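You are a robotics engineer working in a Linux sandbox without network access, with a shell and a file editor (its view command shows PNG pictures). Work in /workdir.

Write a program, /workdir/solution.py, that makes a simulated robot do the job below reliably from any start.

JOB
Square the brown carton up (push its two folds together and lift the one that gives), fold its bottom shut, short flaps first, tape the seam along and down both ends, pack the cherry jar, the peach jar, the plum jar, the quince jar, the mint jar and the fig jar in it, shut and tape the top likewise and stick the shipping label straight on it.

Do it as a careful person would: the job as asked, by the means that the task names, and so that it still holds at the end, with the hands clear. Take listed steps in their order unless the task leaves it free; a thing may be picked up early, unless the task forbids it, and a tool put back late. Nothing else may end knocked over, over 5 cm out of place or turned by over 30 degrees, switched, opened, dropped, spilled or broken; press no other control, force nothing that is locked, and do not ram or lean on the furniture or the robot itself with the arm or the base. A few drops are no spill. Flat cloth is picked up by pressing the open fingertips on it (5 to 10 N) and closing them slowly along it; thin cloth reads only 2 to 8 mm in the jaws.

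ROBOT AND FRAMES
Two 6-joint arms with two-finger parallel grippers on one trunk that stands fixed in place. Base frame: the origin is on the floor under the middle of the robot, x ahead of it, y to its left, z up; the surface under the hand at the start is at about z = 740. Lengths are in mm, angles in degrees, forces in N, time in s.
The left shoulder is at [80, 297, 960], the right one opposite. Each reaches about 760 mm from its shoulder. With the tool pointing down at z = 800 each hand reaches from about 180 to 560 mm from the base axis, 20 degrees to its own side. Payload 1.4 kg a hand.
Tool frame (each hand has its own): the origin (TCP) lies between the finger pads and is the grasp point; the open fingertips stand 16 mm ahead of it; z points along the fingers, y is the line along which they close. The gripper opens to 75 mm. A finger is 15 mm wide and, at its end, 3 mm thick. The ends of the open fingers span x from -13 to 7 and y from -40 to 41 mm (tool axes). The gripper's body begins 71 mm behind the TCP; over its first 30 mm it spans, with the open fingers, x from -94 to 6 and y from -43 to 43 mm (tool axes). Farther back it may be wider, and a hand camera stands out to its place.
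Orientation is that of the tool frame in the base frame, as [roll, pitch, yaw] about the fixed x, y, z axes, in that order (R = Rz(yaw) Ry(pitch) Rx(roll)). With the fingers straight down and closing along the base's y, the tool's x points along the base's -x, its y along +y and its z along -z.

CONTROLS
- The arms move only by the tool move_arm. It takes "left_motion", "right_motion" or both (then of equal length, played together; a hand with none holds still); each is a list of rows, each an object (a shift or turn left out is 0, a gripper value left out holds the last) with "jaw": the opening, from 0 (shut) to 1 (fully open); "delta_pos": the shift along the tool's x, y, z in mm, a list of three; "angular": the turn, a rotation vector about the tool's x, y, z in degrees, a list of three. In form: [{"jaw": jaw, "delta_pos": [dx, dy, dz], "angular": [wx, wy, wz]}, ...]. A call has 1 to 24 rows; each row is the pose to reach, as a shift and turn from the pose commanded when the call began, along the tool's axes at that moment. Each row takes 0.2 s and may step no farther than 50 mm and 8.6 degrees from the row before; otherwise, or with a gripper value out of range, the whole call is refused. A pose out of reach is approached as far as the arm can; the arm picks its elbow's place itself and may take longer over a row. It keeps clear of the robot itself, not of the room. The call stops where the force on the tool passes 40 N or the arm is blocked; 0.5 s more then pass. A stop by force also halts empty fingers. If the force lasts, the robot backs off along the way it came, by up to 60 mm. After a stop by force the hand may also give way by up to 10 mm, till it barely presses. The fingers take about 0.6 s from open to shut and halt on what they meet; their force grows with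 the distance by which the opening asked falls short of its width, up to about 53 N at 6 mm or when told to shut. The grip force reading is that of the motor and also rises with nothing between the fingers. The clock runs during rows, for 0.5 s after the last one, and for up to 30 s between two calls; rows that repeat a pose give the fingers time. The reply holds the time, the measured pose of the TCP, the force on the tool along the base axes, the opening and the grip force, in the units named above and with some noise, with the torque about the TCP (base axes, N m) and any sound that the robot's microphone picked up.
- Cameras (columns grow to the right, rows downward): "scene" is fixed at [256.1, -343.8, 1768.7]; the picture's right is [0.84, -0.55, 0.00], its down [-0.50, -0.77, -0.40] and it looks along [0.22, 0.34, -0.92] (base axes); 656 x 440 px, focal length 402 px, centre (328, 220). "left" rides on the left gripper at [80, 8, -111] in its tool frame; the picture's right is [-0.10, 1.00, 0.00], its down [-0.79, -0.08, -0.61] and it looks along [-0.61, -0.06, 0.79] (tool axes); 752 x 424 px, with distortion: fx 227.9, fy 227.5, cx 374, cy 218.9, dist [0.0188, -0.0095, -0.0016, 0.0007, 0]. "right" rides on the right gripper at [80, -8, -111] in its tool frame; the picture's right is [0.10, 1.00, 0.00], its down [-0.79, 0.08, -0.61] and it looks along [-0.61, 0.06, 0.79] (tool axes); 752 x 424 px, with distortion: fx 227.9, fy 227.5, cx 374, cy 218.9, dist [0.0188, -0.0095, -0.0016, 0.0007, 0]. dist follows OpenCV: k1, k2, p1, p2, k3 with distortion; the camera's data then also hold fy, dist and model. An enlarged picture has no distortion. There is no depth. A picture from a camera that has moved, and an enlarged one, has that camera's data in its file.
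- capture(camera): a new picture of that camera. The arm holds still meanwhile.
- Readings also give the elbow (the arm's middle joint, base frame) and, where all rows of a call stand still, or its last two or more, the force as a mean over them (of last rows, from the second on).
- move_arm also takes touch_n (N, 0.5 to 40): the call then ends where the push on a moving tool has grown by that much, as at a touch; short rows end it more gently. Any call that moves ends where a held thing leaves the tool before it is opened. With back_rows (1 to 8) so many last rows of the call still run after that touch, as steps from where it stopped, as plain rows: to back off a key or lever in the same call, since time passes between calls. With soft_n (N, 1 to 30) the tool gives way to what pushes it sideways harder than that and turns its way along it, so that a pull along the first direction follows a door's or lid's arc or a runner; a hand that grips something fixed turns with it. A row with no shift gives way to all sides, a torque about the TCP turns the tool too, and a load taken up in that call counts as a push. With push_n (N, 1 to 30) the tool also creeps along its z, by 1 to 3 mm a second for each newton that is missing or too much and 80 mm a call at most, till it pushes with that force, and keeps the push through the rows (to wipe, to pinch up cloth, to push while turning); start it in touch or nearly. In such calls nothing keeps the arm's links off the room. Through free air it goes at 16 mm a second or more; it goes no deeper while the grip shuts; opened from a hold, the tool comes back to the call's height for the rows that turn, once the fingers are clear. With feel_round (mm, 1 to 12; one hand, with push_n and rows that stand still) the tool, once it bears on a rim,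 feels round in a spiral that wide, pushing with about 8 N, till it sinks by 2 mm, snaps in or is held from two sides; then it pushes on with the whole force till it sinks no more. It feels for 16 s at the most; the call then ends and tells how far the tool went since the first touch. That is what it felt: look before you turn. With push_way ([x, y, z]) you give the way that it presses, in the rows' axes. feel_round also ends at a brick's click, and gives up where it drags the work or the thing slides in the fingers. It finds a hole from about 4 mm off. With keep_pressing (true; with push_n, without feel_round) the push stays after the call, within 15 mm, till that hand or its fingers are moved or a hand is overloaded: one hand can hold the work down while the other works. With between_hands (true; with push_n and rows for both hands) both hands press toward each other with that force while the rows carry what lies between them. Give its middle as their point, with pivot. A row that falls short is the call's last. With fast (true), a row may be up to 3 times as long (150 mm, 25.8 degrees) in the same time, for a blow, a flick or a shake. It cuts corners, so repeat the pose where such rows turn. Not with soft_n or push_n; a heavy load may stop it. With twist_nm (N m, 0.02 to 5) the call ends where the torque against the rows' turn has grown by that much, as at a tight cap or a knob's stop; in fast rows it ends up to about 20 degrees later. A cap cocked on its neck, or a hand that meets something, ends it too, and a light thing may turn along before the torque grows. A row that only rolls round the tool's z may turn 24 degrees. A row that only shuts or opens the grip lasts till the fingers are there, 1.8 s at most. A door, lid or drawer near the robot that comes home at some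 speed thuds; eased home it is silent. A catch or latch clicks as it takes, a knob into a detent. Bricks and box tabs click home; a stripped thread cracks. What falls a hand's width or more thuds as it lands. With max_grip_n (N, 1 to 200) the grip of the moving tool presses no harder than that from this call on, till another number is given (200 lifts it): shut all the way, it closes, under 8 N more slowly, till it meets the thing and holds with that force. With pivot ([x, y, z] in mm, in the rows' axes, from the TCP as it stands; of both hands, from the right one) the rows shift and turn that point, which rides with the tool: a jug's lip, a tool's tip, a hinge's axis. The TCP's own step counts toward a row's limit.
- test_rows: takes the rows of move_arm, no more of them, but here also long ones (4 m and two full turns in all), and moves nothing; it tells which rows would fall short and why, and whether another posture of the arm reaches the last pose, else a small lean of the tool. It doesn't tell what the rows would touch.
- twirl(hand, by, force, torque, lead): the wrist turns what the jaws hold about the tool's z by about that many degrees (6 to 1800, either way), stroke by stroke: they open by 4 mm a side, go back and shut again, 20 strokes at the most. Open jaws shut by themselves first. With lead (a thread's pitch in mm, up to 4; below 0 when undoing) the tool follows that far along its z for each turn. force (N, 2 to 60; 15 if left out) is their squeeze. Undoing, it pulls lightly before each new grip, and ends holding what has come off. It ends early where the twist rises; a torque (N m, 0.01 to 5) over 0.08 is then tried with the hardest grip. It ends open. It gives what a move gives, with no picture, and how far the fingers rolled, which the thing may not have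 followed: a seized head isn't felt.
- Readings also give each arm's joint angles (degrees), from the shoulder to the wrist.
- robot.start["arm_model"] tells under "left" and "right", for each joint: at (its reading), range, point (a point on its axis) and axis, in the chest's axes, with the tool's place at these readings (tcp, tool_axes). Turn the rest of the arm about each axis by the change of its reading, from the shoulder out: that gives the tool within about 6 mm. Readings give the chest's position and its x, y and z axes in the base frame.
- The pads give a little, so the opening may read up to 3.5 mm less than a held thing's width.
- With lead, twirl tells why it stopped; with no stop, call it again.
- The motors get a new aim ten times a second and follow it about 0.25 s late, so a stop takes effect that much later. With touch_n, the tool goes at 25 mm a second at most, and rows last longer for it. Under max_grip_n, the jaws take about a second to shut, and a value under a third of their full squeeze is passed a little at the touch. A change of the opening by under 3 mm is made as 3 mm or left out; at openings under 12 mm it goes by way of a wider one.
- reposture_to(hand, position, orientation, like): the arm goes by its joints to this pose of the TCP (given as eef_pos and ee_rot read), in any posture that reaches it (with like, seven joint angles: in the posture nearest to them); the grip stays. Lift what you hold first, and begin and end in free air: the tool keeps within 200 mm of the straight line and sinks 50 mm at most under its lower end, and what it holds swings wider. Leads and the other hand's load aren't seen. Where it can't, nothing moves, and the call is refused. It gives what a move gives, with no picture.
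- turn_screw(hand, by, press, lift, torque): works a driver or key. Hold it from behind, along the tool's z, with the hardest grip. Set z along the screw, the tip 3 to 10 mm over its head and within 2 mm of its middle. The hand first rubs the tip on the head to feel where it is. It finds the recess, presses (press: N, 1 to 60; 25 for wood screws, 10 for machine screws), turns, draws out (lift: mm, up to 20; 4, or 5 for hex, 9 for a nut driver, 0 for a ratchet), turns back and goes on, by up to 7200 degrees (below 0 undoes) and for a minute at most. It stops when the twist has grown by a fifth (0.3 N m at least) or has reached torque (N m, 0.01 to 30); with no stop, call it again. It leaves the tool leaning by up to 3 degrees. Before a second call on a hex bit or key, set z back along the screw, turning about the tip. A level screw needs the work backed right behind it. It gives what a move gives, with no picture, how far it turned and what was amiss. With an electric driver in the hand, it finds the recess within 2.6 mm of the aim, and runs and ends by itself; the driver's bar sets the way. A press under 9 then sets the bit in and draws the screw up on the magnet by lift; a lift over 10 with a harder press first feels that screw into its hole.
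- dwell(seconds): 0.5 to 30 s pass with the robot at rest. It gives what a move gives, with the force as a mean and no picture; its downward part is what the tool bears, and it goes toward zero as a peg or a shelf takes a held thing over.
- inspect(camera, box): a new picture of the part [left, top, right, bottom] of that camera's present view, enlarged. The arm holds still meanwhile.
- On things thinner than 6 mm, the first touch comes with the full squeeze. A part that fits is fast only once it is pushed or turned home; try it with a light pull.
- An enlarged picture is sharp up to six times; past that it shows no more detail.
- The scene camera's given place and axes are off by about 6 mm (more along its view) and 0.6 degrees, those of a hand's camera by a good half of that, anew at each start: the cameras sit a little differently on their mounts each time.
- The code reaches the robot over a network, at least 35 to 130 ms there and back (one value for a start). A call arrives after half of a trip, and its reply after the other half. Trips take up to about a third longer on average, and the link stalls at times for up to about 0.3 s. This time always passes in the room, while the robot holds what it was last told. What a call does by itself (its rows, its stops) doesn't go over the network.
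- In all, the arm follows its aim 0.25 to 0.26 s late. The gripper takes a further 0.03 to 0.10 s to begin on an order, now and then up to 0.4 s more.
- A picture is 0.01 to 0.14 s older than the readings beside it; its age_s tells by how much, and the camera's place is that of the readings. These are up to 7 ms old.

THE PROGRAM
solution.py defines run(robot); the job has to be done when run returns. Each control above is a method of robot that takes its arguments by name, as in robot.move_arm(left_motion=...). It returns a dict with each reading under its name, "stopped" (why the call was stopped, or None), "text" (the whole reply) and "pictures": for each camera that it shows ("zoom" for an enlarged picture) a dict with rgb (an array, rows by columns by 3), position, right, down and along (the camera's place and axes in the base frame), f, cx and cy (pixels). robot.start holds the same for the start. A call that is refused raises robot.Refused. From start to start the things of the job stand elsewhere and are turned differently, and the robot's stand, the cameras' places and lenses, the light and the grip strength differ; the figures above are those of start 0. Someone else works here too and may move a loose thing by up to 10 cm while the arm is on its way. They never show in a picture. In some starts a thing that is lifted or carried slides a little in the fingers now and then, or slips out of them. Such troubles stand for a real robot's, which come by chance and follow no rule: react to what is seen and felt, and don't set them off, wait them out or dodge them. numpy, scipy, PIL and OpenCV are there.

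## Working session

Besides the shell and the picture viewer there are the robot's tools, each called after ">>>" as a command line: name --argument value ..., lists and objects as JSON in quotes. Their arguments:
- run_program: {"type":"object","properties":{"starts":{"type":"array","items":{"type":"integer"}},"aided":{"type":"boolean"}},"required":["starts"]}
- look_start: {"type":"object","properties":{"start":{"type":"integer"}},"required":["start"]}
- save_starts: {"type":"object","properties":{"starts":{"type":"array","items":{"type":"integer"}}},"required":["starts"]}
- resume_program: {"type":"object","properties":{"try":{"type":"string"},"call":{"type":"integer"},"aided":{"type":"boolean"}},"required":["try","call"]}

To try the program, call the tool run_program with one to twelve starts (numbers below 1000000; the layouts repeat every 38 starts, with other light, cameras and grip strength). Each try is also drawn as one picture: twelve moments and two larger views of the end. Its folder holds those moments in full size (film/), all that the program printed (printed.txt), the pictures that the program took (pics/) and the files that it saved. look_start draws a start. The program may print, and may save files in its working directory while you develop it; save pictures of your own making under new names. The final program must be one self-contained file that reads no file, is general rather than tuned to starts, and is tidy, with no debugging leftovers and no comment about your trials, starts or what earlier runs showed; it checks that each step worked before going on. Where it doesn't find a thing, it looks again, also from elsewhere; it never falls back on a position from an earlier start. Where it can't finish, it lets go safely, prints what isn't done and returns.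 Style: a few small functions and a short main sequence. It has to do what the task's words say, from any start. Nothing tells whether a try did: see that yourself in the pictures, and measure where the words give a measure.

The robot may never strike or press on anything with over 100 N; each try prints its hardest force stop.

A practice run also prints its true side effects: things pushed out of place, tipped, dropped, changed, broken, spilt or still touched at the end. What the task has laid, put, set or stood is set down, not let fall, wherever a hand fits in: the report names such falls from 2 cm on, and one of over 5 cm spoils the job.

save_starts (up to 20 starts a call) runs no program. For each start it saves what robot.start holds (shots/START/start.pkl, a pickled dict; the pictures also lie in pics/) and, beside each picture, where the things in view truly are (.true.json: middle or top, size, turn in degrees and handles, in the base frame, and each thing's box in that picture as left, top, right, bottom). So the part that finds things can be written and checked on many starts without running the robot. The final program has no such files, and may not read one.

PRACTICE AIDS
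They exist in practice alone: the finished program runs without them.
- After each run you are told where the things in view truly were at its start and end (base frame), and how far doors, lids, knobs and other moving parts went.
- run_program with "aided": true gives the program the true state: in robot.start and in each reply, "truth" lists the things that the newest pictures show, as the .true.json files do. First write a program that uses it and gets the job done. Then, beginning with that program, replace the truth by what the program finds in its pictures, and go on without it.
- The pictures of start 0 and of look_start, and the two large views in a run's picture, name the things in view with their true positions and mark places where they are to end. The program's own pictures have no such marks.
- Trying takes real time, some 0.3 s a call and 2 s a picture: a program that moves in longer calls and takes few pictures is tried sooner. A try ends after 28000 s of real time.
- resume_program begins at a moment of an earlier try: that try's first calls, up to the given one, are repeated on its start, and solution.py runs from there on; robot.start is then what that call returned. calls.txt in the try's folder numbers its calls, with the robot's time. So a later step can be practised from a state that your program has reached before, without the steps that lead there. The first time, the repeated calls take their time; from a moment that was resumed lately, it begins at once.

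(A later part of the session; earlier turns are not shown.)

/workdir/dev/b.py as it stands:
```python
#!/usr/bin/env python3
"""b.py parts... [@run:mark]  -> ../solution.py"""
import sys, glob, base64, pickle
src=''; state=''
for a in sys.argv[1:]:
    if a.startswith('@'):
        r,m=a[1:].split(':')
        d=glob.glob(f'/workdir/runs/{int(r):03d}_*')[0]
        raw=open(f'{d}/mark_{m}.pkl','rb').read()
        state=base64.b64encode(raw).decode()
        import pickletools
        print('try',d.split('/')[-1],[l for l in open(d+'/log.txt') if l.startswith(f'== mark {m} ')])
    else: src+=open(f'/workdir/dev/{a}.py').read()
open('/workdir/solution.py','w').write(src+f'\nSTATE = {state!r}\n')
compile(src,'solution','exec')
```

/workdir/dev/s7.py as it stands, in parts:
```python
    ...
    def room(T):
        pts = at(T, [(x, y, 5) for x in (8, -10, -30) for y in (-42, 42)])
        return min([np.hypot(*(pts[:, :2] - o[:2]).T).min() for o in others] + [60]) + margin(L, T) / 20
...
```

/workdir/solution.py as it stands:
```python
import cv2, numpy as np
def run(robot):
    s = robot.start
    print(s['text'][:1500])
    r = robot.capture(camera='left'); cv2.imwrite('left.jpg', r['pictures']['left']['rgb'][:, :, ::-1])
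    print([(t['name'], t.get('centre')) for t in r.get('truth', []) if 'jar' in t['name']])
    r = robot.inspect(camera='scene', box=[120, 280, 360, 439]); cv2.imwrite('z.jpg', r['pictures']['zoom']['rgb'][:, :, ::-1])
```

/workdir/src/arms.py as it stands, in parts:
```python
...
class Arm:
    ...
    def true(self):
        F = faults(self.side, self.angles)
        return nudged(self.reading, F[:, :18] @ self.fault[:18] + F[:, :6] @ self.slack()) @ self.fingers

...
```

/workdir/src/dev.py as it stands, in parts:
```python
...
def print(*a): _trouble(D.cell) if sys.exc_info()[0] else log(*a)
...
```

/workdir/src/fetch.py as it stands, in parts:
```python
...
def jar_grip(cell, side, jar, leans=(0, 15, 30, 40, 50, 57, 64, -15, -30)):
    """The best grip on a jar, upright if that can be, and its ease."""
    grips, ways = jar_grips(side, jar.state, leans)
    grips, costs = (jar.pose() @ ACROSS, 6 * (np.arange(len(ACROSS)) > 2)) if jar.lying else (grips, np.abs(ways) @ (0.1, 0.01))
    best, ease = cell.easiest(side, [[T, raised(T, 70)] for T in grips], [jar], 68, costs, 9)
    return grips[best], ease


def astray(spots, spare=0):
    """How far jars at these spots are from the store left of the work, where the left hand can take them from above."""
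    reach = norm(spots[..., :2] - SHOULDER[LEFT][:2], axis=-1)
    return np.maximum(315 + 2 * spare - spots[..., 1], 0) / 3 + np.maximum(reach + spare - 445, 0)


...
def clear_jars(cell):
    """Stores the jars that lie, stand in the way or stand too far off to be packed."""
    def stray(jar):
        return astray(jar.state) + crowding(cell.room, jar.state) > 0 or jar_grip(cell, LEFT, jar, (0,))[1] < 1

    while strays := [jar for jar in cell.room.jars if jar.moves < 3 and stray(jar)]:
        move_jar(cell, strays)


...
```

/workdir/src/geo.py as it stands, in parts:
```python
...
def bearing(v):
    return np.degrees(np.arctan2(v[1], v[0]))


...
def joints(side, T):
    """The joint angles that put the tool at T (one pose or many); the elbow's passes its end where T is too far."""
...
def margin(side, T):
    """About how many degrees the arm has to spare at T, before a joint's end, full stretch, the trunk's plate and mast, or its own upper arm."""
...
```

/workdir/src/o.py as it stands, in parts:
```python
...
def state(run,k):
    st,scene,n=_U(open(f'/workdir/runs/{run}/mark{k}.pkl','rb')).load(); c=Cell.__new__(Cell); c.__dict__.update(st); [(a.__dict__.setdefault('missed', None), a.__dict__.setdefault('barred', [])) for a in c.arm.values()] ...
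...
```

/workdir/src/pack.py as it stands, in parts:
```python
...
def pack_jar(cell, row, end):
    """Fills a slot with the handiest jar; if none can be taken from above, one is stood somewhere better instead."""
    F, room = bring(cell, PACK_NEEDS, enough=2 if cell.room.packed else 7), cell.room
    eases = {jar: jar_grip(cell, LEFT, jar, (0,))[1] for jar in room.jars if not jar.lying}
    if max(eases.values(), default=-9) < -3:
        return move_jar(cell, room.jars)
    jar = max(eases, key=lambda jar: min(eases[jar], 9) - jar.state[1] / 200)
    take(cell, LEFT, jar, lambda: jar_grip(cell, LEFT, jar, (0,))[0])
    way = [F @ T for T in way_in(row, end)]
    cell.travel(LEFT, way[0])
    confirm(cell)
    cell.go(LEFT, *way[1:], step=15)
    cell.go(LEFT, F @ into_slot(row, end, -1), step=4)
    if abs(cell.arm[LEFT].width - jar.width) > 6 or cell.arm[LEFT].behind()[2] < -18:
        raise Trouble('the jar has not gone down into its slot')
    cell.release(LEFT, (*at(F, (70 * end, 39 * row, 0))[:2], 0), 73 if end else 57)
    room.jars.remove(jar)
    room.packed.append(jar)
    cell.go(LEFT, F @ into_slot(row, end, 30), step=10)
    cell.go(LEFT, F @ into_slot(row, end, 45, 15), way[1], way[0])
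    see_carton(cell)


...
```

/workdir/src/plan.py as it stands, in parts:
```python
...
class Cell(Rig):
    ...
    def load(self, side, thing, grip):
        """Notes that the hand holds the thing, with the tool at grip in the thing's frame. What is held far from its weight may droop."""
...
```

```bash
cd /workdir/src && cat o.py | head -60; cat arms.py; cat main.py
```

```text
"""offline: from o import *; cell = state('060_start0', 3)"""
import pickle, io, glob, json, time, types
_P='geo arms sight things room plan survey fetch shift square fold tape pack main'.split()
exec(compile(''.join(open(f'/workdir/src/{p}.py').read() for p in _P),'sol','exec'))
np.set_printoptions(precision=1, suppress=True, linewidth=220)
class _U(pickle.Unpickler):
    def persistent_load(self, n): return globals()[n]
def state(run,k):
    st,scene,n=_U(open(f'/workdir/runs/{run}/mark{k}.pkl','rb')).load(); c=Cell.__new__(Cell); c.__dict__.update(st); [(a.__dict__.setdefault('missed', None), a.__dict__.setdefault('barred', [])) for a in c.arm.values()]; return c
def views_of(run,k=1):
    c=state(run,k); out=[]
    first={s:json.load(open(f'/workdir/runs/{run}/pics/000_{s}.json')) for s in SIDES}; c0=state(run,0)
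    for f in sorted(glob.glob(f'/workdir/runs/{run}/pics/*.json'))[3:]:
        side=f[f.rindex('_')+1:-5]
        if side not in SIDES: continue
        p=json.load(open(f)); p['rgb']=cv2.imread(f[:-4]+'png')[:,:,::-1]; p={a:np.array(b) if isinstance(b,list) else b for a,b in p.items()}
        cam=lambda p: pose(p['position'],frame(vec(*p['along']),vec(*p['right'])))
        a=c.arm[side]; a.reading=a.told=cam(p)@inv(inv(c0.arm[side].reading)@cam(first[side])); a.angles=joints(side,a.reading); a.width=0
        o=c.arm[OTHER[side]]; o.reading=o.told=REST[o.side]; o.angles=joints(o.side,o.reading)
        v=View(a,o,p); v.name=f[f.rindex('/')+1:-5]; out.append(v)
    return c,out
def mont(ims,cols,sc=1):
    ims=[cv2.resize(i,None,fx=sc,fy=sc,interpolation=cv2.INTER_AREA) for i in ims]
    while len(ims)%cols: ims.append(ims[0]*0)
    cv2.imwrite('/workdir/pics/a.png',np.vstack([np.hstack(ims[i:i+cols]) for i in range(0,len(ims),cols)]))
def bgr(v): return np.clip(v.rgb[:,:,::-1]*np.where(v.clear,1,.6)[...,None],0,255).astype(np.uint8)
def ortho(v,c,z,r=45,k=1.2):
    n=int(2*r*k); g=grid(np.linspace(r,-r,n),np.linspace(r,-r,n))+c[:2]; u,d=v.project(np.column_stack([g,np.full(len(g),z)]))
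    return cv2.remap(bgr(v),u.reshape(n,n,2).astype('f4'),None,cv2.INTER_LINEAR)
def mkview(c,run,name):
    side=name.split('_')[1]; base=f'/workdir/runs/{run}/pics/{name}'
    p=json.load(open(base+'.json')); p['rgb']=cv2.imread(base+'.png')[:,:,::-1]; p={a:np.array(b) if isinstance(b,list) else b for a,b in p.items()}
    cam=lambda p: pose(p['position'],frame(vec(*p['along']),vec(*p['right'])))
    root=run if glob.glob(f'/workdir/runs/{run}/mark0.pkl') else max(r[14:-10] for r in glob.glob('/workdir/runs/*_'+run.split('_')[1]+'/mark0.pkl') if r[14:17]<=run[:3])
    first=json.load(open(f'/workdir/runs/{root}/pics/000_{side}.json')); c0=state(root,0)
    a=c.arm[side]; a.reading=a.told=cam(p)@inv(inv(c0.arm[side].reading)@cam(first)); a.angles=joints(side,a.reading); a.width=0
    o=c.arm[OTHER[side]]; o.reading=o.told=REST[o.side]; o.angles=joints(o.side,o.reading)
    return View(a,o,p)
def drawn(v,things,crop=None):
    im=bgr(v)
    for t in things:
        o=Outline(v,t,t.state,7); u,z=v.project(o.points)
        for j in np.flatnonzero(o.shown&(z>20)): cv2.circle(im,tuple(np.clip(u[j],-9,2000).round().astype(int).tolist()),0,(0,255,0) if o.rim[j] else (255,255,0),-1)
    if crop:
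        u=np.clip(v.project(vec(*things[0].state[:2],850))[0].astype(int),crop,(752-crop,424-crop)); im=im[u[1]-crop:u[1]+crop,u[0]-crop:u[0]+crop]
    return im


# ---------------------------------------------------------------- moving the arms

class Arm:
    """One arm: what it was last told, what it bears, and how its true pose differs from its readings."""

    def __init__(self, side, reply):
        self.side, self.fault, self.jaw, self.fingers = side, FAULT_MEAN, 75.0, pose((0, 1.8 * SIGN[side], -1))
        self.missed, self.barred = None, []
        self.unload()
        self.read(reply)
        self.told = self.reading
        self.relax()

    def unload(self):
        self.thing, self.grip, self.load = None, None, np.zeros((0, 3))
        self.spot, self.weight, self.centre = vec(0, 0, 12), 0.0, np.zeros(3)

    def read(self, reply):
        s = self.side
        self.reading = pose(reply[s + '_eef_pos'], Rotation.from_euler('xyz', reply[s + '_ee_rot'], degrees=True).as_matrix())
        self.angles, self.width, self.felt = np.delete(reply[s + '_joint angles'], 2), reply[s + '_grip_width'], norm(reply[s + '_force'])

    def relax(self):
        self.goal, self.q, self.drift, self.push = self.true(), self.angles, np.zeros(6), np.zeros(3)

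    def learn(self, fault):
        self.goal = nudged(self.goal, faults(self.side, self.angles)[:, :18] @ (fault - self.fault)[:18])
        self.fault = fault

    def lag(self):
        return joints(self.side, self.told) - self.angles

    def slack(self):
        return -BACKLASH * np.clip(self.lag() / FRICTION, -1, 1)

    def true(self):
        F = faults(self.side, self.angles)
        return nudged(self.reading, F[:, :18] @ self.fault[:18] + F[:, :6] @ self.slack()) @ self.fingers

    def behind(self):
        """How far the working spot of the tool falls short of its goal."""
        return at(self.goal, self.spot) - at(self.true(), self.spot)

    def give(self, q, spot):
        """Degrees that each joint gives way for a newton at this spot of the tool."""
        P, A, T = chain(self.side, q)
        return np.cross(A, at(T, spot) - P) / 1000 / STIFFNESS[:, None]

    def sag(self, q):
        return self.weight * self.give(q, self.centre)[:, 2]

    def force(self):
        """The force with which the working spot pushes, from how far the joints give way."""
        doubt = FRICTION + 0.25
        return np.linalg.lstsq(self.give(self.angles, self.spot) / doubt[:, None], (self.lag() - self.sag(self.angles)) / doubt, rcond=None)[0]

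    def order(self, T, push):
        """The pose to command so that the tool, coming along its path and pushing, truly gets to T."""
        q = self.q
        for _ in range(2):
            q = joints(self.side, nudged(T @ inv(self.fingers), -faults(self.side, q)[:, :18] @ self.fault[:18]))
        self.drift, self.q = np.clip(self.drift + (q - self.q) / 0.3, -1, 1), q
        q = q + 0.9 * self.drift * (FRICTION + BACKLASH) + self.give(q, self.spot) @ push + self.sag(q)
        return chain(self.side, np.clip(q, np.maximum(LIMITS[:, 0] + 0.5, (-180, -180, 18.2, -180, 0, -180)), LIMITS[:, 1] - 0.5))[2]


class Rig:
    """Both arms, driven by true poses."""

    def __init__(self, robot):
        self.robot, self.heard = robot, ''
        self.arm = {s: Arm(s, robot.start) for s in SIDES}

    def call(self, name, **args):
        reply = getattr(self.robot, name)(**args)
        self.heard += reply['text'].partition('heard:')[2].partition('\n')[0]
        if 'left_eef_pos' in reply:
            for arm in self.arm.values():
                arm.read(reply)
        return reply

    def goal(self, side):
        return self.arm[side].goal

    def settle(self, side):
        """Makes the commanded pose known again: it is where the hand is."""
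        T = self.arm[side].told = self.arm[side].reading
        with suppress(self.robot.Refused):
            self.call('reposture_to', hand=side, position=T[:3, 3].tolist(), orientation=Rotation.from_matrix(T[:3, :3]).as_euler('xyz', degrees=True).tolist())

    def rows(self, paths, pushes, step):
        """Cuts the hands' paths into rows; each holds the hands' goals and the poses to command for them."""
        legs = max(map(len, paths.values()))
        paths = {s: [self.goal(s)] + path + path[-1:] * (legs - len(path)) for s, path in paths.items()}

        def pieces(starts, ends, shift, swing):
            gaps = np.array([gap(starts[s], ends[s]) for s in paths])
            count = int(max(norm(gaps[:, :3], axis=1).max() / shift, norm(gaps[:, 3:], axis=1).max() / swing) - 1e-6) + 1
            return [(k / count, {s: between(starts[s], ends[s], k / count) for s in paths}) for k in range(1, count + 1)]

        last, rows = {s: self.arm[s].told for s in paths}, []
        ramps = {s: np.array([self.arm[s].push @ path[0][:3, :3], pushes[s] @ path[-1][:3, :3]]) for s, path in paths.items()}
        for leg in range(legs):
            for share, goals in pieces({s: p[leg] for s, p in paths.items()}, {s: p[leg + 1] for s, p in paths.items()}, step, np.clip(step / 5, 4, 7.5)):
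                share = (leg + share) / legs
                orders = {s: self.arm[s].order(goals[s], goals[s][:3, :3] @ ((1 - share, share) @ ramps[s])) for s in paths}
                rows += [(goals, part) for _, part in pieces(last, orders, 49, 8.4)]
                last = orders
        return rows

    def move(self, paths, step=30.0, jaw=None, push=None, hold=0, **options):
        """Plays the hands' paths together, step mm a row, ending with these jaw openings and pushes."""
        paths = {s: [path] if isinstance(path, np.ndarray) else list(path) for s, path in paths.items()}
        pushes = {s: np.asarray((push or {}).get(s, self.arm[s].push), float) for s in paths}
        for s, width in (jaw or {}).items():
            self.arm[s].jaw = float(np.clip(width, 0, 75))
        rows = self.rows(paths, pushes, step)
        rows += rows[-1:] * hold
        for first in range(0, len(rows), 24):
            part = rows[first:first + 24]
            motion = {s + '_motion': [{'jaw': self.arm[s].jaw / 75, 'delta_pos': D[:3, 3].tolist(), 'angular': rotvec(D[:3, :3]).tolist()}
                                      for D in (inv(self.arm[s].told) @ orders[s] for _, orders in part)] for s in paths}
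            reply = self.call('move_arm', **motion, **options)
            for s in paths:
                self.arm[s].goal, self.arm[s].told, self.arm[s].push = part[-1][0][s], part[-1][1][s], pushes[s]
            self.check(reply, list(paths))

    def check(self, reply, moved):
        """A stop by force or by a slip is a trouble, and so is a pose that a hand has stayed well short of."""
        blocked = 'blocked' in (reply['stopped'] or '')
        short = [s for s in moved if blocked or f'{s} hand out of reach' in reply['text']]
        misses = [float(mm) + 1.5 * float(deg) for mm, deg in re.findall(r'short by ([\d.]+) mm and ([\d.]+)', reply['text'])]
        misses += [norm(self.arm[s].behind()) for s in short if blocked]
        trouble = not blocked and reply['stopped'] or max(misses, default=0) > 15 and 'a pose was not reached'
        for s in SIDES if trouble else moved if short else ():
            self.settle(s)
        if trouble:
            for arm in self.arm.values():
                arm.barred += [arm.goal] * (arm.side in short)
                arm.relax()
            raise Trouble(trouble)

    def go(self, side, *path, jaw=None, push=None, **options):
        self.move({side: path or [self.goal(side)]}, jaw=None if jaw is None else {side: jaw}, push=None if push is None else {side: push}, **options)

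    def press(self, paths, pushes, step=6):
        """Brings the tools into touch, and only then builds up their pushes."""
        self.move(paths, step)
        self.move({s: [self.goal(s)] * 3 for s in pushes}, push=pushes)

    def touch_down(self, side, T, heights, most=np.inf):
        """Lowers the tool through these heights over T until something bears it. Returns how far above T that is."""
        arm = self.arm[side]
        for height in heights:
            self.go(side, raised(T, height), step=3)
            if arm.behind()[2] < -3.5 or arm.force()[2] < -9 or arm.felt > most:
                break
        return height - arm.behind()[2]

    def lift(self, height, *sides):
        """Takes the tools' pushes off, and only then lifts them."""
        self.move({s: [self.goal(s)] * 2 for s in sides}, push=dict.fromkeys(sides, 0 * Z))
        self.move({s: raised(self.goal(s), height) for s in sides}, step=15)

    def grip(self, side, width, **options):
        self.go(side, jaw=width, hold=3, **options)
        return self.arm[side].width


def sweep(side, A, B, count=None):
    """A way from A to B on which the joints turn evenly."""
    a, b = joints(side, A), joints(side, B)
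    count = count or int(max(np.abs(b - a).max() / 6, norm(gap(A, B)[:3]) / 35, norm(gap(A, B)[3:]) / 6.5)) + 1
    return [chain(side, a + (b - a) * k / count)[2] for k in range(1, count)] + [B]


# ---------------------------------------------------------------- the job

STEPS = [survey, clear_jars, park_gun, square_up, fold_bottom_shorts, fold_bottom_longs, tape_seam, turn_over,
         pack_jars, fold_top_shorts, fold_top_longs, tape_seam, stick_label, return_gun]


def back_off(cell, side):
    """Lets a hand's push go, and takes the hand out of the work; it draws back farther from card that it pinches."""
    arm = cell.arm[side]
    for _ in range(3):
        pinching = 1 < arm.width < 8
        ways = [raised(arm.true() @ pose((0, 0, -back)), up) for back, up in (((55, 0), (45, 25), (35, 60)) if pinching else ((10, 60), (40, 30), (50, 0), (0, 0)))]
        with suppress(Trouble):
            cell.go(side, arm.true(), push=0 * Z, jaw=None if arm.thing or arm.width < 1 else arm.width + 20, hold=2)
            cell.go(side, max(ways, key=lambda T: min(margin(side, T), 2)), step=15)
        if not pinching or cell.grip(side, 0) < 1:
            return


def let_go(cell):
    """Gets both hands clear and empty, and finds what they have missed or lost."""
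    for side, arm in cell.arm.items():
        if arm.thing and abs(arm.width - arm.thing.width) > 8:
            arm.missed, T = arm.thing, arm.true() @ inv(arm.grip)
            cell.release(side, (*T[:2, 3], bearing(T[:3, 0])), 40)
        back_off(cell, side)
    for side in (RIGHT, LEFT):
        with suppress(Trouble):
            if not cell.arm[side].thing and not cell.arm[side].missed:
                cell.rest(side)
    for side, arm in cell.arm.items():
        if arm.missed:
            (seek_jar if isinstance(arm.missed, Jar) else seek_gun)(cell, side, arm.missed)
        elif isinstance(arm.thing, Jar):
            follow_jars(cell, side)
            store_jar(cell, side)
        elif arm.thing:
            put(cell, side, arm.thing.state)
        arm.missed = None
        arm.unload()


def attempt(cell, step, tries=10):
    """Does a step; after a trouble it clears up and tries again. Returns whether the step was done."""
    for arm in cell.arm.values():
        arm.barred.clear()
    for k in range(tries):
        try:
            if k:
                let_go(cell)
            if k and cell.room.gun_home:
                see_carton(cell)
            step(cell)
            return True
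        except (Trouble, cell.robot.Refused) as trouble:
            print(f'{step.__name__}: {trouble}')
    return False


def run(robot):
    cell = Cell(robot)
    for k, step in enumerate(STEPS):
        if not attempt(cell, step):
            attempt(cell, let_go, 3)
            if cell.room.gun_park is not None:
                attempt(cell, return_gun, 2)
            print('not done:', ', '.join(left.__name__ for left in STEPS[k:]))
            return
```

```bash
cd /workdir && ls; ls -d */ | head; ls -d runs/13* 2>/dev/null | head -40
```

```text
dev
pics
runs
shots
solution.py
src
start0
dev/
pics/
runs/
shots/
src/
start0/
runs/130_start19
runs/130_start22
runs/130_start25
runs/130_start36
runs/130_start42
runs/130_start54
runs/130_start66
runs/130_start68
runs/130_start73
runs/130_start74
runs/130_start77
runs/130_start91
runs/131_start100
runs/131_start101
runs/131_start102
runs/131_start103
runs/131_start104
runs/131_start105
runs/131_start106
runs/131_start95
runs/131_start96
runs/131_start97
runs/131_start98
runs/131_start99
runs/132_start102
```

```bash
cd /workdir && ls runs/131_start102 runs/130_start22; cat runs/131_start102/printed.txt | head -30; ls runs/*_start22/mark*.pkl runs/*_start26/mark*.pkl runs/*_start60/mark*.pkl runs/*_start64/mark*.pkl 2>/dev/null | tr '\n' ' '; cat src/b.py; cat src/dev.py | head -80
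```

```text
runs/130_start22:
calls.txt
film
film.png
hang.pkl
log.txt
mark0.pkl
mark1.pkl
mark2.pkl
mark3.pkl
mark4.pkl
mark5.pkl
mark6.pkl
mark7.pkl
mark8.pkl
pics
printed.txt
refind.pkl
s3.jpg
s4.jpg
s5.jpg
s6.jpg
s7.jpg
solution.py
stops.txt
t375.jpg
t379.jpg
t382.jpg
t396.jpg
t400.jpg
t403.jpg

runs/131_start102:
calls.txt
film
film.png
pics
printed.txt
solution.py
pack_jars: the jar is not in the fingers
pack_jars: the jar is not in the fingers
pack_jars: the jar is not in the fingers
pack_jars: the jar is not in the fingers
pack_jars: the jar is not in the fingers
pack_jars: the jar is not in the fingers
pack_jars: the jar is not in the fingers
pack_jars: the jar is not in the fingers
pack_jars: the jar is not in the fingers
pack_jars: the jar is not in the fingers
not done: pack_jars, fold_top_shorts, fold_top_longs, tape_seam, stick_label, return_gun
runs/059_start26/mark0.pkl runs/059_start26/mark1.pkl runs/059_start26/mark99.pkl runs/060_start26/mark0.pkl runs/060_start26/mark1.pkl runs/060_start26/mark2.pkl runs/060_start26/mark3.pkl runs/060_start26/mark99.pkl runs/062_start26/mark0.pkl runs/062_start26/mark1.pkl runs/062_start26/mark2.pkl runs/062_start26/mark3.pkl runs/062_start26/mark99.pkl runs/078_start26/mark0.pkl runs/078_start26/mark1.pkl runs/078_start26/mark2.pkl runs/078_start26/mark3.pkl runs/078_start26/mark99.pkl runs/085_start26/mark0.pkl runs/085_start26/mark1.pkl runs/085_start26/mark2.pkl runs/085_start26/mark3.pkl runs/085_start26/mark99.pkl runs/087_start26/mark3.pkl runs/087_start26/mark99.pkl runs/088_start26/mark3.pkl runs/088_start26/mark99.pkl runs/089_start26/mark3.pkl runs/089_start26/mark4.pkl runs/096_start22/mark0.pkl runs/096_start22/mark1.pkl runs/096_start22/mark2.pkl runs/096_start22/mark3.pkl runs/096_start22/mark99.pkl runs/103_start22/mark0.pkl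 runs/103_start22/mark1.pkl runs/103_start22/mark2.pkl runs/103_start22/mark3.pkl runs/103_start22/mark99.pkl runs/107_start22/mark0.pkl runs/107_start22/mark1.pkl runs/107_start22/mark2.pkl runs/107_start22/mark3.pkl runs/107_start22/mark4.pkl runs/107_start22/mark99.pkl runs/108_start22/mark0.pkl runs/108_start22/mark1.pkl runs/108_start22/mark10.pkl runs/108_start22/mark11.pkl runs/108_start22/mark12.pkl runs/108_start22/mark13.pkl runs/108_start22/mark14.pkl runs/108_start22/mark2.pkl runs/108_start22/mark3.pkl runs/108_start22/mark4.pkl runs/108_start22/mark5.pkl runs/108_start22/mark6.pkl runs/108_start22/mark7.pkl runs/108_start22/mark8.pkl runs/108_start22/mark9.pkl runs/122_start64/mark0.pkl runs/122_start64/mark1.pkl runs/122_start64/mark10.pkl runs/122_start64/mark11.pkl runs/122_start64/mark12.pkl runs/122_start64/mark13.pkl runs/122_start64/mark14.pkl runs/122_start64/mark2.pkl runs/122_start64/mark3.pkl runs/122_start64/mark4.pkl runs/122_start64/mark5.pkl runs/122_start64/mark6.pkl runs/122_start64/mark7.pkl runs/122_start64/mark8.pkl runs/122_start64/mark9.pkl runs/130_start22/mark0.pkl runs/130_start22/mark1.pkl runs/130_start22/mark2.pkl runs/130_start22/mark3.pkl runs/130_start22/mark4.pkl runs/130_start22/mark5.pkl runs/130_start22/mark6.pkl runs/130_start22/mark7.pkl runs/130_start22/mark8.pkl #!/usr/bin/env python3
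"""b.py final | b.py LAST [RUN_startN:step] [extra.py ...]"""
import sys,base64,zlib,re
P='geo arms sight things room plan survey fetch shift square fold tape pack main'.split()
src=''.join(open(f'/workdir/src/{p}.py').read() for p in P)
if sys.argv[1]!='final':
    st={}; extra=''
    for a in sys.argv[2:]:
        if ':' in a:
            run,k=a.split(':'); st[a]=(int(k),base64.b64encode(zlib.compress(open(f'/workdir/runs/{run}/mark{k}.pkl','rb').read())).decode())
            print(run,re.findall(rf'== {k} \w+ call \d+',open(f'/workdir/runs/{run}/log.txt').read()))
        else: extra+=open('/workdir/src/'+a).read()
    src+=open('/workdir/src/dev.py').read()+f'\nLAST={int(sys.argv[1])}\nSTATE={st!r}\n'+extra
open('/workdir/solution.py','w').write(src); compile(src,'solution.py','exec'); print(src.count('\n'),'lines')

# ======== dev wrapper
import pickle, base64, sys, traceback, types, zlib, io, time as _time
np.set_printoptions(precision=1, suppress=True, linewidth=220)
RIPS = 0; TRIES = 4; D = types.SimpleNamespace(n=0, now={}, scene=None, shots=0, cell=None)
def log(*a):
    t = ' '.join(str(x) for x in a)
    for _ in range(3): t = t.replace('. ', ' ').replace('.]', ']').replace('  ', ' ').replace('[ ', '[')
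    with open('log.txt', 'a') as f: f.write(t + '\n')
def truth(): return {t['name'].replace('brown carton ', ''): t for t in D.now.get('truth', [])}
_call = Rig.call
def _c(self, name, **a):
    D.n += 1
    r = _call(self, name, **a)
    D.now.update({k: v for k, v in r.items() if k != 'pictures'})
    if 'heard' in r.get('text', ''):
        h = r['text'][r['text'].index('heard'):].split('\n')[0]
        if RIPS or 'rip' not in h or 'snap' in h: log(f'   [{D.n}] {h[:90]}')
    if r.get('stopped') or 'out of reach' in r.get('text', ''): log(f'   [{D.n}] STOP', (r['stopped'] or '')[:85], [l[:200] for l in r['text'].split('\n') if 'reach' in l]); open('stops.txt', 'a').write(f'[{D.n}] ' + r['text'] + '\n' + str({s: (A.lag().round(1), A.angles) for s, A in self.arm.items()}) + '\n')
    return r
Rig.call = _c
def show(tag='', sides=SIDES):
    out = f'   [{D.n}] {tag}'
    for s in sides:
        A = D.cell.arm[s]; T = A.true(); d = gap(A.goal, T); d[:3] = -A.behind()
        out += f' | {s[0]} {at(T, A.spot).round()} off {d[:3].round()} P{A.force().round()} w{A.width}'
    log(out)
def snap(name, P=None, r=230, cam='scene'):
    if P is None: p = D.cell.call('capture', camera=cam)['pictures'][cam]
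    else:
        sc = D.scene; d = np.asarray(P, float) - sc['position']; z = d @ sc['along']
        u, v, h = sc['cx'] + sc['f'] * (d @ sc['right']) / z, sc['cy'] + sc['f'] * (d @ sc['down']) / z, r * sc['f'] / z
        p = D.cell.call('inspect', camera='scene', box=[int(x) for x in (max(0, u - 1.49 * h), max(0, v - h), min(655, u + 1.49 * h), min(439, v + h))])['pictures']['zoom']
    cv2.imwrite(f'{name}.jpg', p['rgb'][:, :, ::-1])
NOM = {'left wall': (111.5,0,0), 'right wall': (-111.5,0,0), 'front wall': (0,-76.5,0), 'back wall': (0,76.5,0)}
for _w in list(NOM):
    for _e, _s in (('top', 1), ('bottom', -1)): NOM[_w.split()[0] + f' {_e} flap'] = NOM[_w][:2] + (_s * (42 if _w[0] in 'lr' else 46),)
def box(name):
    c = D.cell.room.carton; snap(name, vec(*c.state[:2], 830)); t = truth(); out = ''
    if 'brown carton' in t: t['front wall'] = t['brown carton']
    ks = [k for k in NOM if k in t]
    if len(ks) > 3 and c.state[3] < 172:
        a = np.array([NOM[k] for k in ks], float); b = np.array([t[k]['pivot' if 'flap' in k else 'centre'] for k in ks])
        Rm = Rotation.align_vectors(b - b.mean(0), a - a.mean(0))[0].as_matrix(); p = b.mean(0) - Rm @ a.mean(0)
        out = f'true {p.round()} az {wrapped(bearing(Rm[:, 1]) - 90 + 45, 180) - 45:.0f} up {Rm[2, 2]:.2f}'
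    log(f'   [{D.n}] {name}', 'est', c.state[:8].round(), 'sup', getattr(D, 'sup', [])[-3:], out, ' '.join(sorted(''.join(w[0] for w in k.split()) + ':%.0f' % v['now'] for k, v in t.items() if 'now' in v)))
_view = Cell.view
def _v(self, side):
    v = _view(self, side); D.views = (getattr(D, 'views', []) + [v])[-4:]; return v
Cell.view = _v
def dump_views(name):
    for k, v in enumerate(getattr(D, 'views', [])):
        im = np.clip(v.rgb[:, :, ::-1] * np.where(v.clear, 1, .6)[..., None], 0, 255).astype(np.uint8)
        for t in D.cell.room.things():
            o = Outline(v, t, t.state, 7)
            if o.shown.any():
                u, z = v.project(o.points)
                for j in np.flatnonzero(o.shown & (z > 20)): cv2.circle(im, tuple(np.clip(u[j], -9, 2000).round().astype(int).tolist()), 1, (0, 255, 0) if o.rim[j] else (255, 255, 0), -1)
        cv2.imwrite(f'{name}{k}.jpg', im)
class _P(pickle.Pickler):
    def persistent_id(self, o):
        return o.__name__ if isinstance(o, type) and o.__name__ in globals() and globals()[o.__name__] is o and o.__module__ == Cell.__module__ else None
class _U(pickle.Unpickler):
    def persistent_load(self, n): return globals()[n]
def mark(k):
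    f = io.BytesIO(); _P(f).dump(({a: b for a, b in D.cell.__dict__.items() if a != 'robot'}, D.scene, D.n)); open(f'mark{k}.pkl', 'wb').write(f.getvalue())
_best = Cell.best_place
def _b(self, spots, *a, **k):
    r = _best(self, spots, *a, **k); D.plans = getattr(D, 'plans', []) + [(len(spots) == 1, r)]; return r
Cell.best_place = _b
def _wrap(name, before=None, after=None):
    f = globals()[name]
    def g(*a, **k):
        if before: before(*a, **k)
        r = f(*a, **k)
        if after: after(r, *a, **k)
        return r
    g.__name__ = name; globals()[name] = g
_wrap('plan_shift', after=lambda r, *a, **k: r[0] and log('   shift', r[0].__name__, ''.join(s[0] for s in r[1]), D.cell.room.carton.state[:3].round(), 'to', r[2].round(), 'ease %.0f' % r[3]))
_wrap('bring', after=lambda r, *a, **k: log('   at', D.cell.room.carton.state[:3].round(), 'ease %.0f' % [p for p in D.plans if p[0]][-1][1][1]))
```

```bash
cd /workdir && grep -n "jar\|Jar" runs/131_start102/calls.txt | head; wc -l runs/131_start102/calls.txt; grep -n "body" runs/131_start102/calls.txt | head -5; sed -n 1,12p runs/131_start102/calls.txt | cut -c1-250; ls shots | head -50 | tr '\n' ' '
```

```text
655 runs/131_start102/calls.txt
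1 4.1 s move_arm
2 4.2 s capture
3 4.4 s capture
4 8.9 s move_arm
5 9.0 s capture
6 14.8 s move_arm
7 14.8 s capture
8 17.7 s move_arm
9 17.8 s capture
10 22.0 s move_arm
11 22.1 s capture
12 26.6 s move_arm
0 1 10 11 12 13 14 15 16 17 18 19 2 20 21 22 23 24 25 26 27 28 29 3 30 31 32 33 34 35 36 37 4 5 6 7 8 9 
```

```bash
cd /workdir/src && OMP_NUM_THREADS=1 python3 - <<'E'
from o import *
for run in ('108_start22','122_start64'):
    for k in (1,2,8):
        c=state(run,k)
        print(run,k,[ (j.state[:2].round().tolist()) for j in c.room.jars], c.room.carton.state[:3].round())
    for j in c.room.jars:
        T,e=jar_grip(c,LEFT,j,(0,))
        print(j.state[:2].round(), 'ease %.1f'%e, 'margin %.1f'%margin(LEFT,T), 'yaw of x %.0f'%bearing(T[:3,0]), joints(LEFT,T))
# all true jar places
import json,glob
for s in range(38):
    t=json.load(open(glob.glob(f'/workdir/shots/{s}/pics/*scene.true.json')[0])) if glob.glob(f'/workdir/shots/{s}/pics/*scene.true.json') else None
    if t is None: print(s,'none'); continue
    th=t if isinstance(t,list) else t.get('things',t)
    js=[x for x in th if 'jar' in x['name']]
    print(s,sorted([tuple(int(v) for v in (x.get('centre') or x.get('middle') or x.get('top'))[:2]) for x in js])[:4])
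E
```

```text
108_start22 1 [[243.0, 242.0], [276.0, 322.0], [527.0, 201.0], [411.0, 384.0], [507.0, -37.0], [439.0, 298.0]] [336. -68.   0.]
108_start22 2 [[435.0, 470.0], [276.0, 322.0], [330.0, 545.0], [411.0, 384.0], [405.0, 545.0], [255.0, 530.0]] [336. -68.   0.]
108_start22 8 [[435.0, 470.0], [276.0, 322.0], [330.0, 545.0], [411.0, 384.0], [405.0, 545.0], [255.0, 530.0]] [383.  -9.  -4.]
[435. 470.] ease 11.8 margin 35.8 yaw of x 159 [-20.6  47.6  80.2  52.2  90.  -41.2]
[276. 322.] ease 11.2 margin 11.2 yaw of x -129 [-13.4  12.  138.2  29.8  90.   37.5]
[330. 545.] ease 9.5 margin 19.8 yaw of x -168 [-39.3  39.3  95.1  45.5  90.  -27.1]
[411. 384.] ease 10.1 margin 42.5 yaw of x 178 [-12.1  39.3  95.2  45.5  90.  -13.7]
[405. 545.] ease 8.7 margin 27.5 yaw of x -160 [-34.2  52.4  71.3  56.3  90.  -13.8]
[255. 530.] ease 11.1 margin 11.1 yaw of x -160 [-46.3  28.1 114.3  37.6  90.  -26.6]
122_start64 1 [[458.0, 281.0], [226.0, 380.0], [397.0, 496.0], [287.0, 462.0], [509.0, 386.0], [555.0, 298.0]] [489. 132.  84.]
122_start64 2 [[465.0, 440.0], [226.0, 380.0], [397.0, 496.0], [287.0, 462.0], [315.0, 575.0], [390.0, 575.0]] [489. 132.  84.]
122_start64 8 [[465.0, 440.0], [226.0, 380.0], [397.0, 496.0], [287.0, 462.0], [315.0, 575.0], [390.0, 575.0]] [386.  29.  -3.]
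[465. 440.] ease 11.9 margin 24.7 yaw of x -161 [-19.3  53.9  68.4  57.7  90.   -0.2]
[226. 380.] ease 1.2 margin 1.2 yaw of x 116 [-12.5   0.8 151.4  27.8  90.  -76.7]
[397. 496.] ease 14.3 margin 41.4 yaw of x -90 [-35.7  40.8  92.6  46.6  90.   54.6]
[287. 462.] ease 9.8 margin 9.8 yaw of x -144 [-35.9  24.9 119.4  35.7  90.   -0.4]
[315. 575.] ease 13.7 margin 34.6 yaw of x -178 [-43.   40.2  93.6  46.2  90.  -40.8]
[390. 575.] ease 9.7 margin 24.3 yaw of x -140 [-40.   54.2  67.9  57.9  90.   -0.2]
0 [(309, 326), (346, 230), (450, 271), (533, 352)]
1 [(428, 518), (513, 344), (567, 446), (679, 488)]
2 [(468, 228), (488, 471), (492, 316), (651, 233)]
3 [(352, 228), (417, 375), (437, 300), (456, 453)]
4 [(385, 285), (490, 330), (540, 233), (555, 477)]
5 [(455, 337), (536, 232), (576, 333), (670, 112)]
6 [(296, 214), (389, 236), (390, 351), (452, 468)]
7 [(319, 437), (330, 224), (356, 324), (481, 487)]
8 [(298, 292), (449, 408), (486, 205), (507, 294)]
9 [(330, 244), (350, 395), (434, 298), (525, 525)]
10 [(267, 253), (383, 377), (420, 241), (520, 264)]
11 [(315, 234), (330, 453), (370, 343), (455, 253)]
12 [(247, 313), (250, 207), (352, 370), (406, 483)]
13 [(386, 237), (403, 411), (411, 323), (497, 245)]
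14 [(409, 270), (440, 419), (518, 222), (606, 425)]
15 [(348, 219), (393, 305), (499, 450), (570, 285)]
16 [(468, 186), (511, 303), (561, 182), (619, 299)]
17 [(308, 313), (343, 495), (450, 400), (538, 469)]
18 [(218, 285), (346, 539), (403, 326), (448, 518)]
19 [(228, 360), (320, 257), (373, 386), (442, 208)]
20 [(254, 262), (275, 354), (483, 268), (507, 446)]
21 [(266, 375), (301, 479), (427, 396), (514, 511)]
22 [(244, 246), (280, 325), (418, 389), (446, 301)]
23 [(273, 348), (357, 469), (385, 231), (478, 271)]
24 [(374, 329), (374, 416), (478, 290), (569, 507)]
25 [(388, 403), (418, 209), (481, 329), (501, 202)]
26 [(219, 383), (281, 467), (395, 496), (452, 282)]
27 [(332, 304), (380, 460), (414, 352), (518, 354)]
28 [(244, 355), (273, 512), (356, 303), (406, 484)]
29 [(270, 244), (471, 282), (516, 495), (602, 466)]
30 [(300, 463), (477, 267), (497, 355), (516, 443)]
31 [(287, 246), (387, 243), (432, 375), (539, 438)]
32 [(366, 334), (424, 235), (470, 327), (515, 418)]
33 [(321, 303), (362, 486), (419, 270), (604, 477)]
34 [(422, 351), (495, 213), (566, 370), (585, 196)]
35 [(342, 344), (382, 244), (462, 274), (578, 305)]
36 [(312, 432), (404, 337), (419, 505), (488, 421)]
37 [(345, 316), (425, 478), (479, 336), (628, 180)]
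```

```bash
cd /workdir/src && OMP_NUM_THREADS=1 python3 - <<'E'
from o import *
c=state('122_start64',8)
j=c.room.jars[1]
leans=(0, 15, 30, 40, 50, 57, 64, -15, -30)
for y in (250,320,368,383,420,460,500):
    row=''
    for x in (190,200,210,219,226,232,240,250):
        j.state=vec(x,y,0)
        c.room.jars=[j]
        T,e=jar_grip(c,LEFT,j); U,eu=jar_grip(c,LEFT,j,(0,))
        lean=np.degrees(np.arccos(-T[2,2]))*np.sign(T[:2,2]@(T[:2,3]-SHOULDER[LEFT][:2]))
        row+=f' | {x}: up {eu:5.1f} best {e:4.1f} l{lean:3.0f} x{bearing(T[:3,0]):4.0f}'
    print(y,row)
E
grep -n "barred" *.py | grep -v "^o.py\|^dev" | cut -c1-200; cat w.py | head -30
```

```text
250  | 190: up  -9.9 best -1.3 l-30 x 144 | 200: up  -7.2 best  1.9 l-30 x 145 | 210: up  -3.9 best  5.2 l-30 x 147 | 219: up  -0.8 best  8.0 l-30 x 148 | 226: up   1.6 best  9.4 l-30 x 148 | 232: up   3.6 best  9.8 l-30 x 164 | 240: up   6.4 best  8.8 l-15 x-121 | 250: up   9.8 best  9.8 l  0 x 105
320  | 190: up  -9.8 best -0.6 l-30 x 129 | 200: up  -6.2 best  2.7 l-30 x 128 | 210: up  -2.7 best  5.9 l-30 x 128 | 219: up   0.3 best  8.7 l-30 x 127 | 226: up   2.6 best 10.0 l-30 x 157 | 232: up   4.5 best  9.3 l-30 x 172 | 240: up   7.2 best  9.4 l-15 x 111 | 250: up   8.9 best  8.9 l  0 x-114
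368  | 190: up  -8.8 best -0.8 l-30 x 133 | 200: up  -7.4 best  2.6 l-30 x 131 | 210: up  -3.4 best  6.0 l-30 x 129 | 219: up   0.1 best  9.0 l-30 x 128 | 226: up   2.6 best  9.6 l-30 x-158 | 232: up   4.5 best 11.0 l-30 x-158 | 240: up   7.1 best  8.8 l-15 x-114 | 250: up  10.3 best 10.3 l  0 x 110
383  | 190: up  -8.3 best -1.0 l-30 x 138 | 200: up  -5.2 best  2.4 l-30 x 136 | 210: up  -3.7 best  5.8 l-30 x 134 | 219: up  -0.8 best  8.9 l-30 x 133 | 226: up   1.4 best  9.7 l-30 x-153 | 232: up   3.3 best 11.7 l-30 x-154 | 240: up   6.4 best 10.1 l-15 x 115 | 250: up   9.3 best  9.3 l  0 x-111
420  | 190: up  -6.4 best  1.1 l-30 x -77 | 200: up  -3.2 best  2.6 l-30 x 131 | 210: up   0.0 best  6.1 l-30 x 129 | 219: up   1.7 best  8.7 l-30 x 127 | 226: up   4.0 best  9.9 l-30 x-144 | 232: up   5.9 best 11.9 l-30 x-145 | 240: up   7.3 best  9.3 l-15 x-116 | 250: up  10.0 best 10.0 l  0 x 107
460  | 190: up   3.3 best  7.0 l-15 x -54 | 200: up   3.6 best  9.0 l-15 x -71 | 210: up   3.6 best  9.1 l-15 x -73 | 219: up   3.9 best  9.9 l-15 x -90 | 226: up   5.7 best  9.9 l-15 x -91 | 232: up   7.6 best  9.5 l-15 x-107 | 240: up  10.2 best 10.2 l  0 x 147 | 250: up   9.1 best  9.1 l  0 x-110
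500  | 190: up  10.3 best 10.3 l  0 x 177 | 200: up  10.1 best 10.1 l  0 x 175 | 210: up  11.0 best 11.0 l  0 x -82 | 219: up  13.2 best 13.2 l  0 x -83 | 226: up  15.0 best 15.0 l  0 x -85 | 232: up   9.1 best  9.1 l  0 x-101 | 240: up  11.1 best 11.1 l  0 x-102 | 250: up  13.7 best 13.7 l  0 x-104
arms.py:10:        self.missed, self.barred = None, []
arms.py:141:                arm.barred += [arm.goal] * (arm.side in short)
main.py:48:        arm.barred.clear()
plan.py:74:        barred = [norm(at(poses, marks) - at(T, marks), axis=-1).max(-1) / 3 - 12 for T in self.arm[side].barred]
plan.py:75:        return np.min([margin(side, poses), self.room.clearance(centres, but, radii) / 2, (centres[..., 24:, 2].min(-1) - TABLE + 6) / 2, *barred], 0)

TRIES=5
_dt = draw_tape
def draw_tape(cell, F):
    D.r = []; _dt(cell, F); log('   tape', *D.r)
_roll = roll
def roll(cell, F, *stops, push=(0, 0), step=6):
    r = _roll(cell, F, *stops, push=push, step=step)
    a=cell.arm[RIGHT]; G=inv(F)@a.true()@inv(a.grip)
    if any(push) and (len(stops) != 2): D.r.append(f"{at(G,ROLLER).round()}P{(F[:3,:3].T@a.force())@unit((push[0],0,push[1])):.0f}r{cell.heard.count('rip')}")
    return r
_lift = Rig.lift
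def _l(self, h, *s):
    _lift(self, h, *s)
    if traceback.extract_stack()[-2].name == 'tape_seam':
        snap(f'q{D.n}', vec(*self.room.carton.state[:2],830), 200); z = [v['centre'][2] for k, v in truth().items() if 'wall' in k]
        if np.ptp(z) > 3 or min(abs(max(z) - 861), abs(max(z) - 787.5)) > 3: log('   BOX HANGS', z)
Rig.lift = _l
_fold = fold
def fold(cell, F, finger, flaps, last, first=-90):
    rec = []; mv = Rig.move
    def m(self, *a, **k):
        mv(self, *a, **k); rec.append([(round(self.arm[s].behind() @ unit(p + 1e-9)), round(norm(p)), round(self.arm[s].force() @ unit(p + 1e-9))) for s, p in k['push'].items()])
    Rig.move = m
    try: _fold(cell, F, finger, flaps, last, first)
    finally:
        Rig.move = mv; r = np.array(rec)
        if len(r): log('   fold', finger.__name__[3:], last, 'n', len(r), *[f'lag{r[:, j, 0].max()}/{r[-1, j, 0]} f{r[-1, j, 1]},{r[-1, j, 2]}' for j in range(r.shape[1])]); open('folds.txt', 'a').write(f'{finger.__name__} {last} {r.transpose(1, 2, 0).tolist()}\n')
_td = Rig.touch_down
def _t(self, side, T, *heights):
```

```bash
cd /workdir/src && ./e <<'E'
sub('fetch.py', '''def astray(spots, spare=0):''', '''def upright_grip(cell, jar):
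    """The left hand's best grip on a jar from above, and its ease. Open jaws need more room from the trunk's plate than the margin allows for."""
    T, ease = jar_grip(cell, LEFT, jar, (0,))
    return T, min(ease, 3 * margin(LEFT, T) - 15)


def astray(spots, spare=0):''')
sub('fetch.py', '''or jar_grip(cell, LEFT, jar, (0,))[1] < 1''', '''or upright_grip(cell, jar)[1] < 1''')
sub('fetch.py', '''"""Stores the jars that lie, stand in the way or stand too far off to be packed."""''', '''"""Stores the jars that lie, stand in the way or stand too near or too far off to be packed."""''')
sub('pack.py', '''eases = {jar: jar_grip(cell, LEFT, jar, (0,))[1] for''', '''eases = {jar: upright_grip(cell, jar)[1] for''')
sub('pack.py', '''lambda: jar_grip(cell, LEFT, jar, (0,))[0])''', '''lambda: upright_grip(cell, jar)[0])''')
E
OMP_NUM_THREADS=1 python3 - <<'E'
from o import *
import os
# which jars change their status through the new rule, over all recorded surveys and packings
ch=0;n=0
for k in (1,2,8):
  for f in sorted(glob.glob(f'/workdir/runs/1[0-3]*/mark{k}.pkl')):
    run=f.split('/')[3]
    try: c=state(run,k)
    except Exception as e: continue
    for j in c.room.jars:
        if not hasattr(j,'lying') or j.lying: continue
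        n+=1
        T,a=jar_grip(c,LEFT,j,(0,)); b=min(a,3*margin(LEFT,T)-15)
        th=-3 if k==8 else 1
        if (a<th)!=(b<th) and (k==8 or astray(j.state)==0): print(k,run,j.state[:2].round(),'%.1f -> %.1f'%(a,b))
print(n)
E
```

```text
1 107_start19 [222. 365.] 1.3 -> -11.1
1 111_start19 [222. 362.] 1.0 -> -12.0
1 122_start64 [226. 380.] 1.2 -> -11.4
2 122_start64 [226. 380.] 1.2 -> -11.4
8 103_start19 [220. 361.] 0.5 -> -13.4
8 122_start64 [226. 380.] 1.2 -> -11.4
1452
```

```bash
cd /workdir/src && (OMP_NUM_THREADS=1 OPENBLAS_NUM_THREADS=1 timeout 200 python3 dry.py 1 13 2>&1 | tail -4); ./b.py final && cp ../solution.py final_133.txt && diff final_131.txt final_133.txt
```

```text
 13 100s 3d17 4c20 5c9 7h18 7h19 7h14 8c18 9c13 10c7 | 
2231 lines
1279a1280,1285
> def upright_grip(cell, jar):
>     """The left hand's best grip on a jar from above, and its ease. Open jaws need more room from the trunk's plate than the margin allows for."""
>     T, ease = jar_grip(cell, LEFT, jar, (0,))
>     return T, min(ease, 3 * margin(LEFT, T) - 15)
> 
> 
1316c1322
<     """Stores the jars that lie, stand in the way or stand too far off to be packed."""
---
>     """Stores the jars that lie, stand in the way or stand too near or too far off to be packed."""
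1318c1324
<         return astray(jar.state) + crowding(cell.room, jar.state) > 0 or jar_grip(cell, LEFT, jar, (0,))[1] < 1
---
>         return astray(jar.state) + crowding(cell.room, jar.state) > 0 or upright_grip(cell, jar)[1] < 1
2037c2043
<     eases = {jar: jar_grip(cell, LEFT, jar, (0,))[1] for jar in room.jars if not jar.lying}
---
>     eases = {jar: upright_grip(cell, jar)[1] for jar in room.jars if not jar.lying}
2041c2047
<     take(cell, LEFT, jar, lambda: jar_grip(cell, LEFT, jar, (0,))[0])
---
>     take(cell, LEFT, jar, lambda: upright_grip(cell, jar)[0])
```

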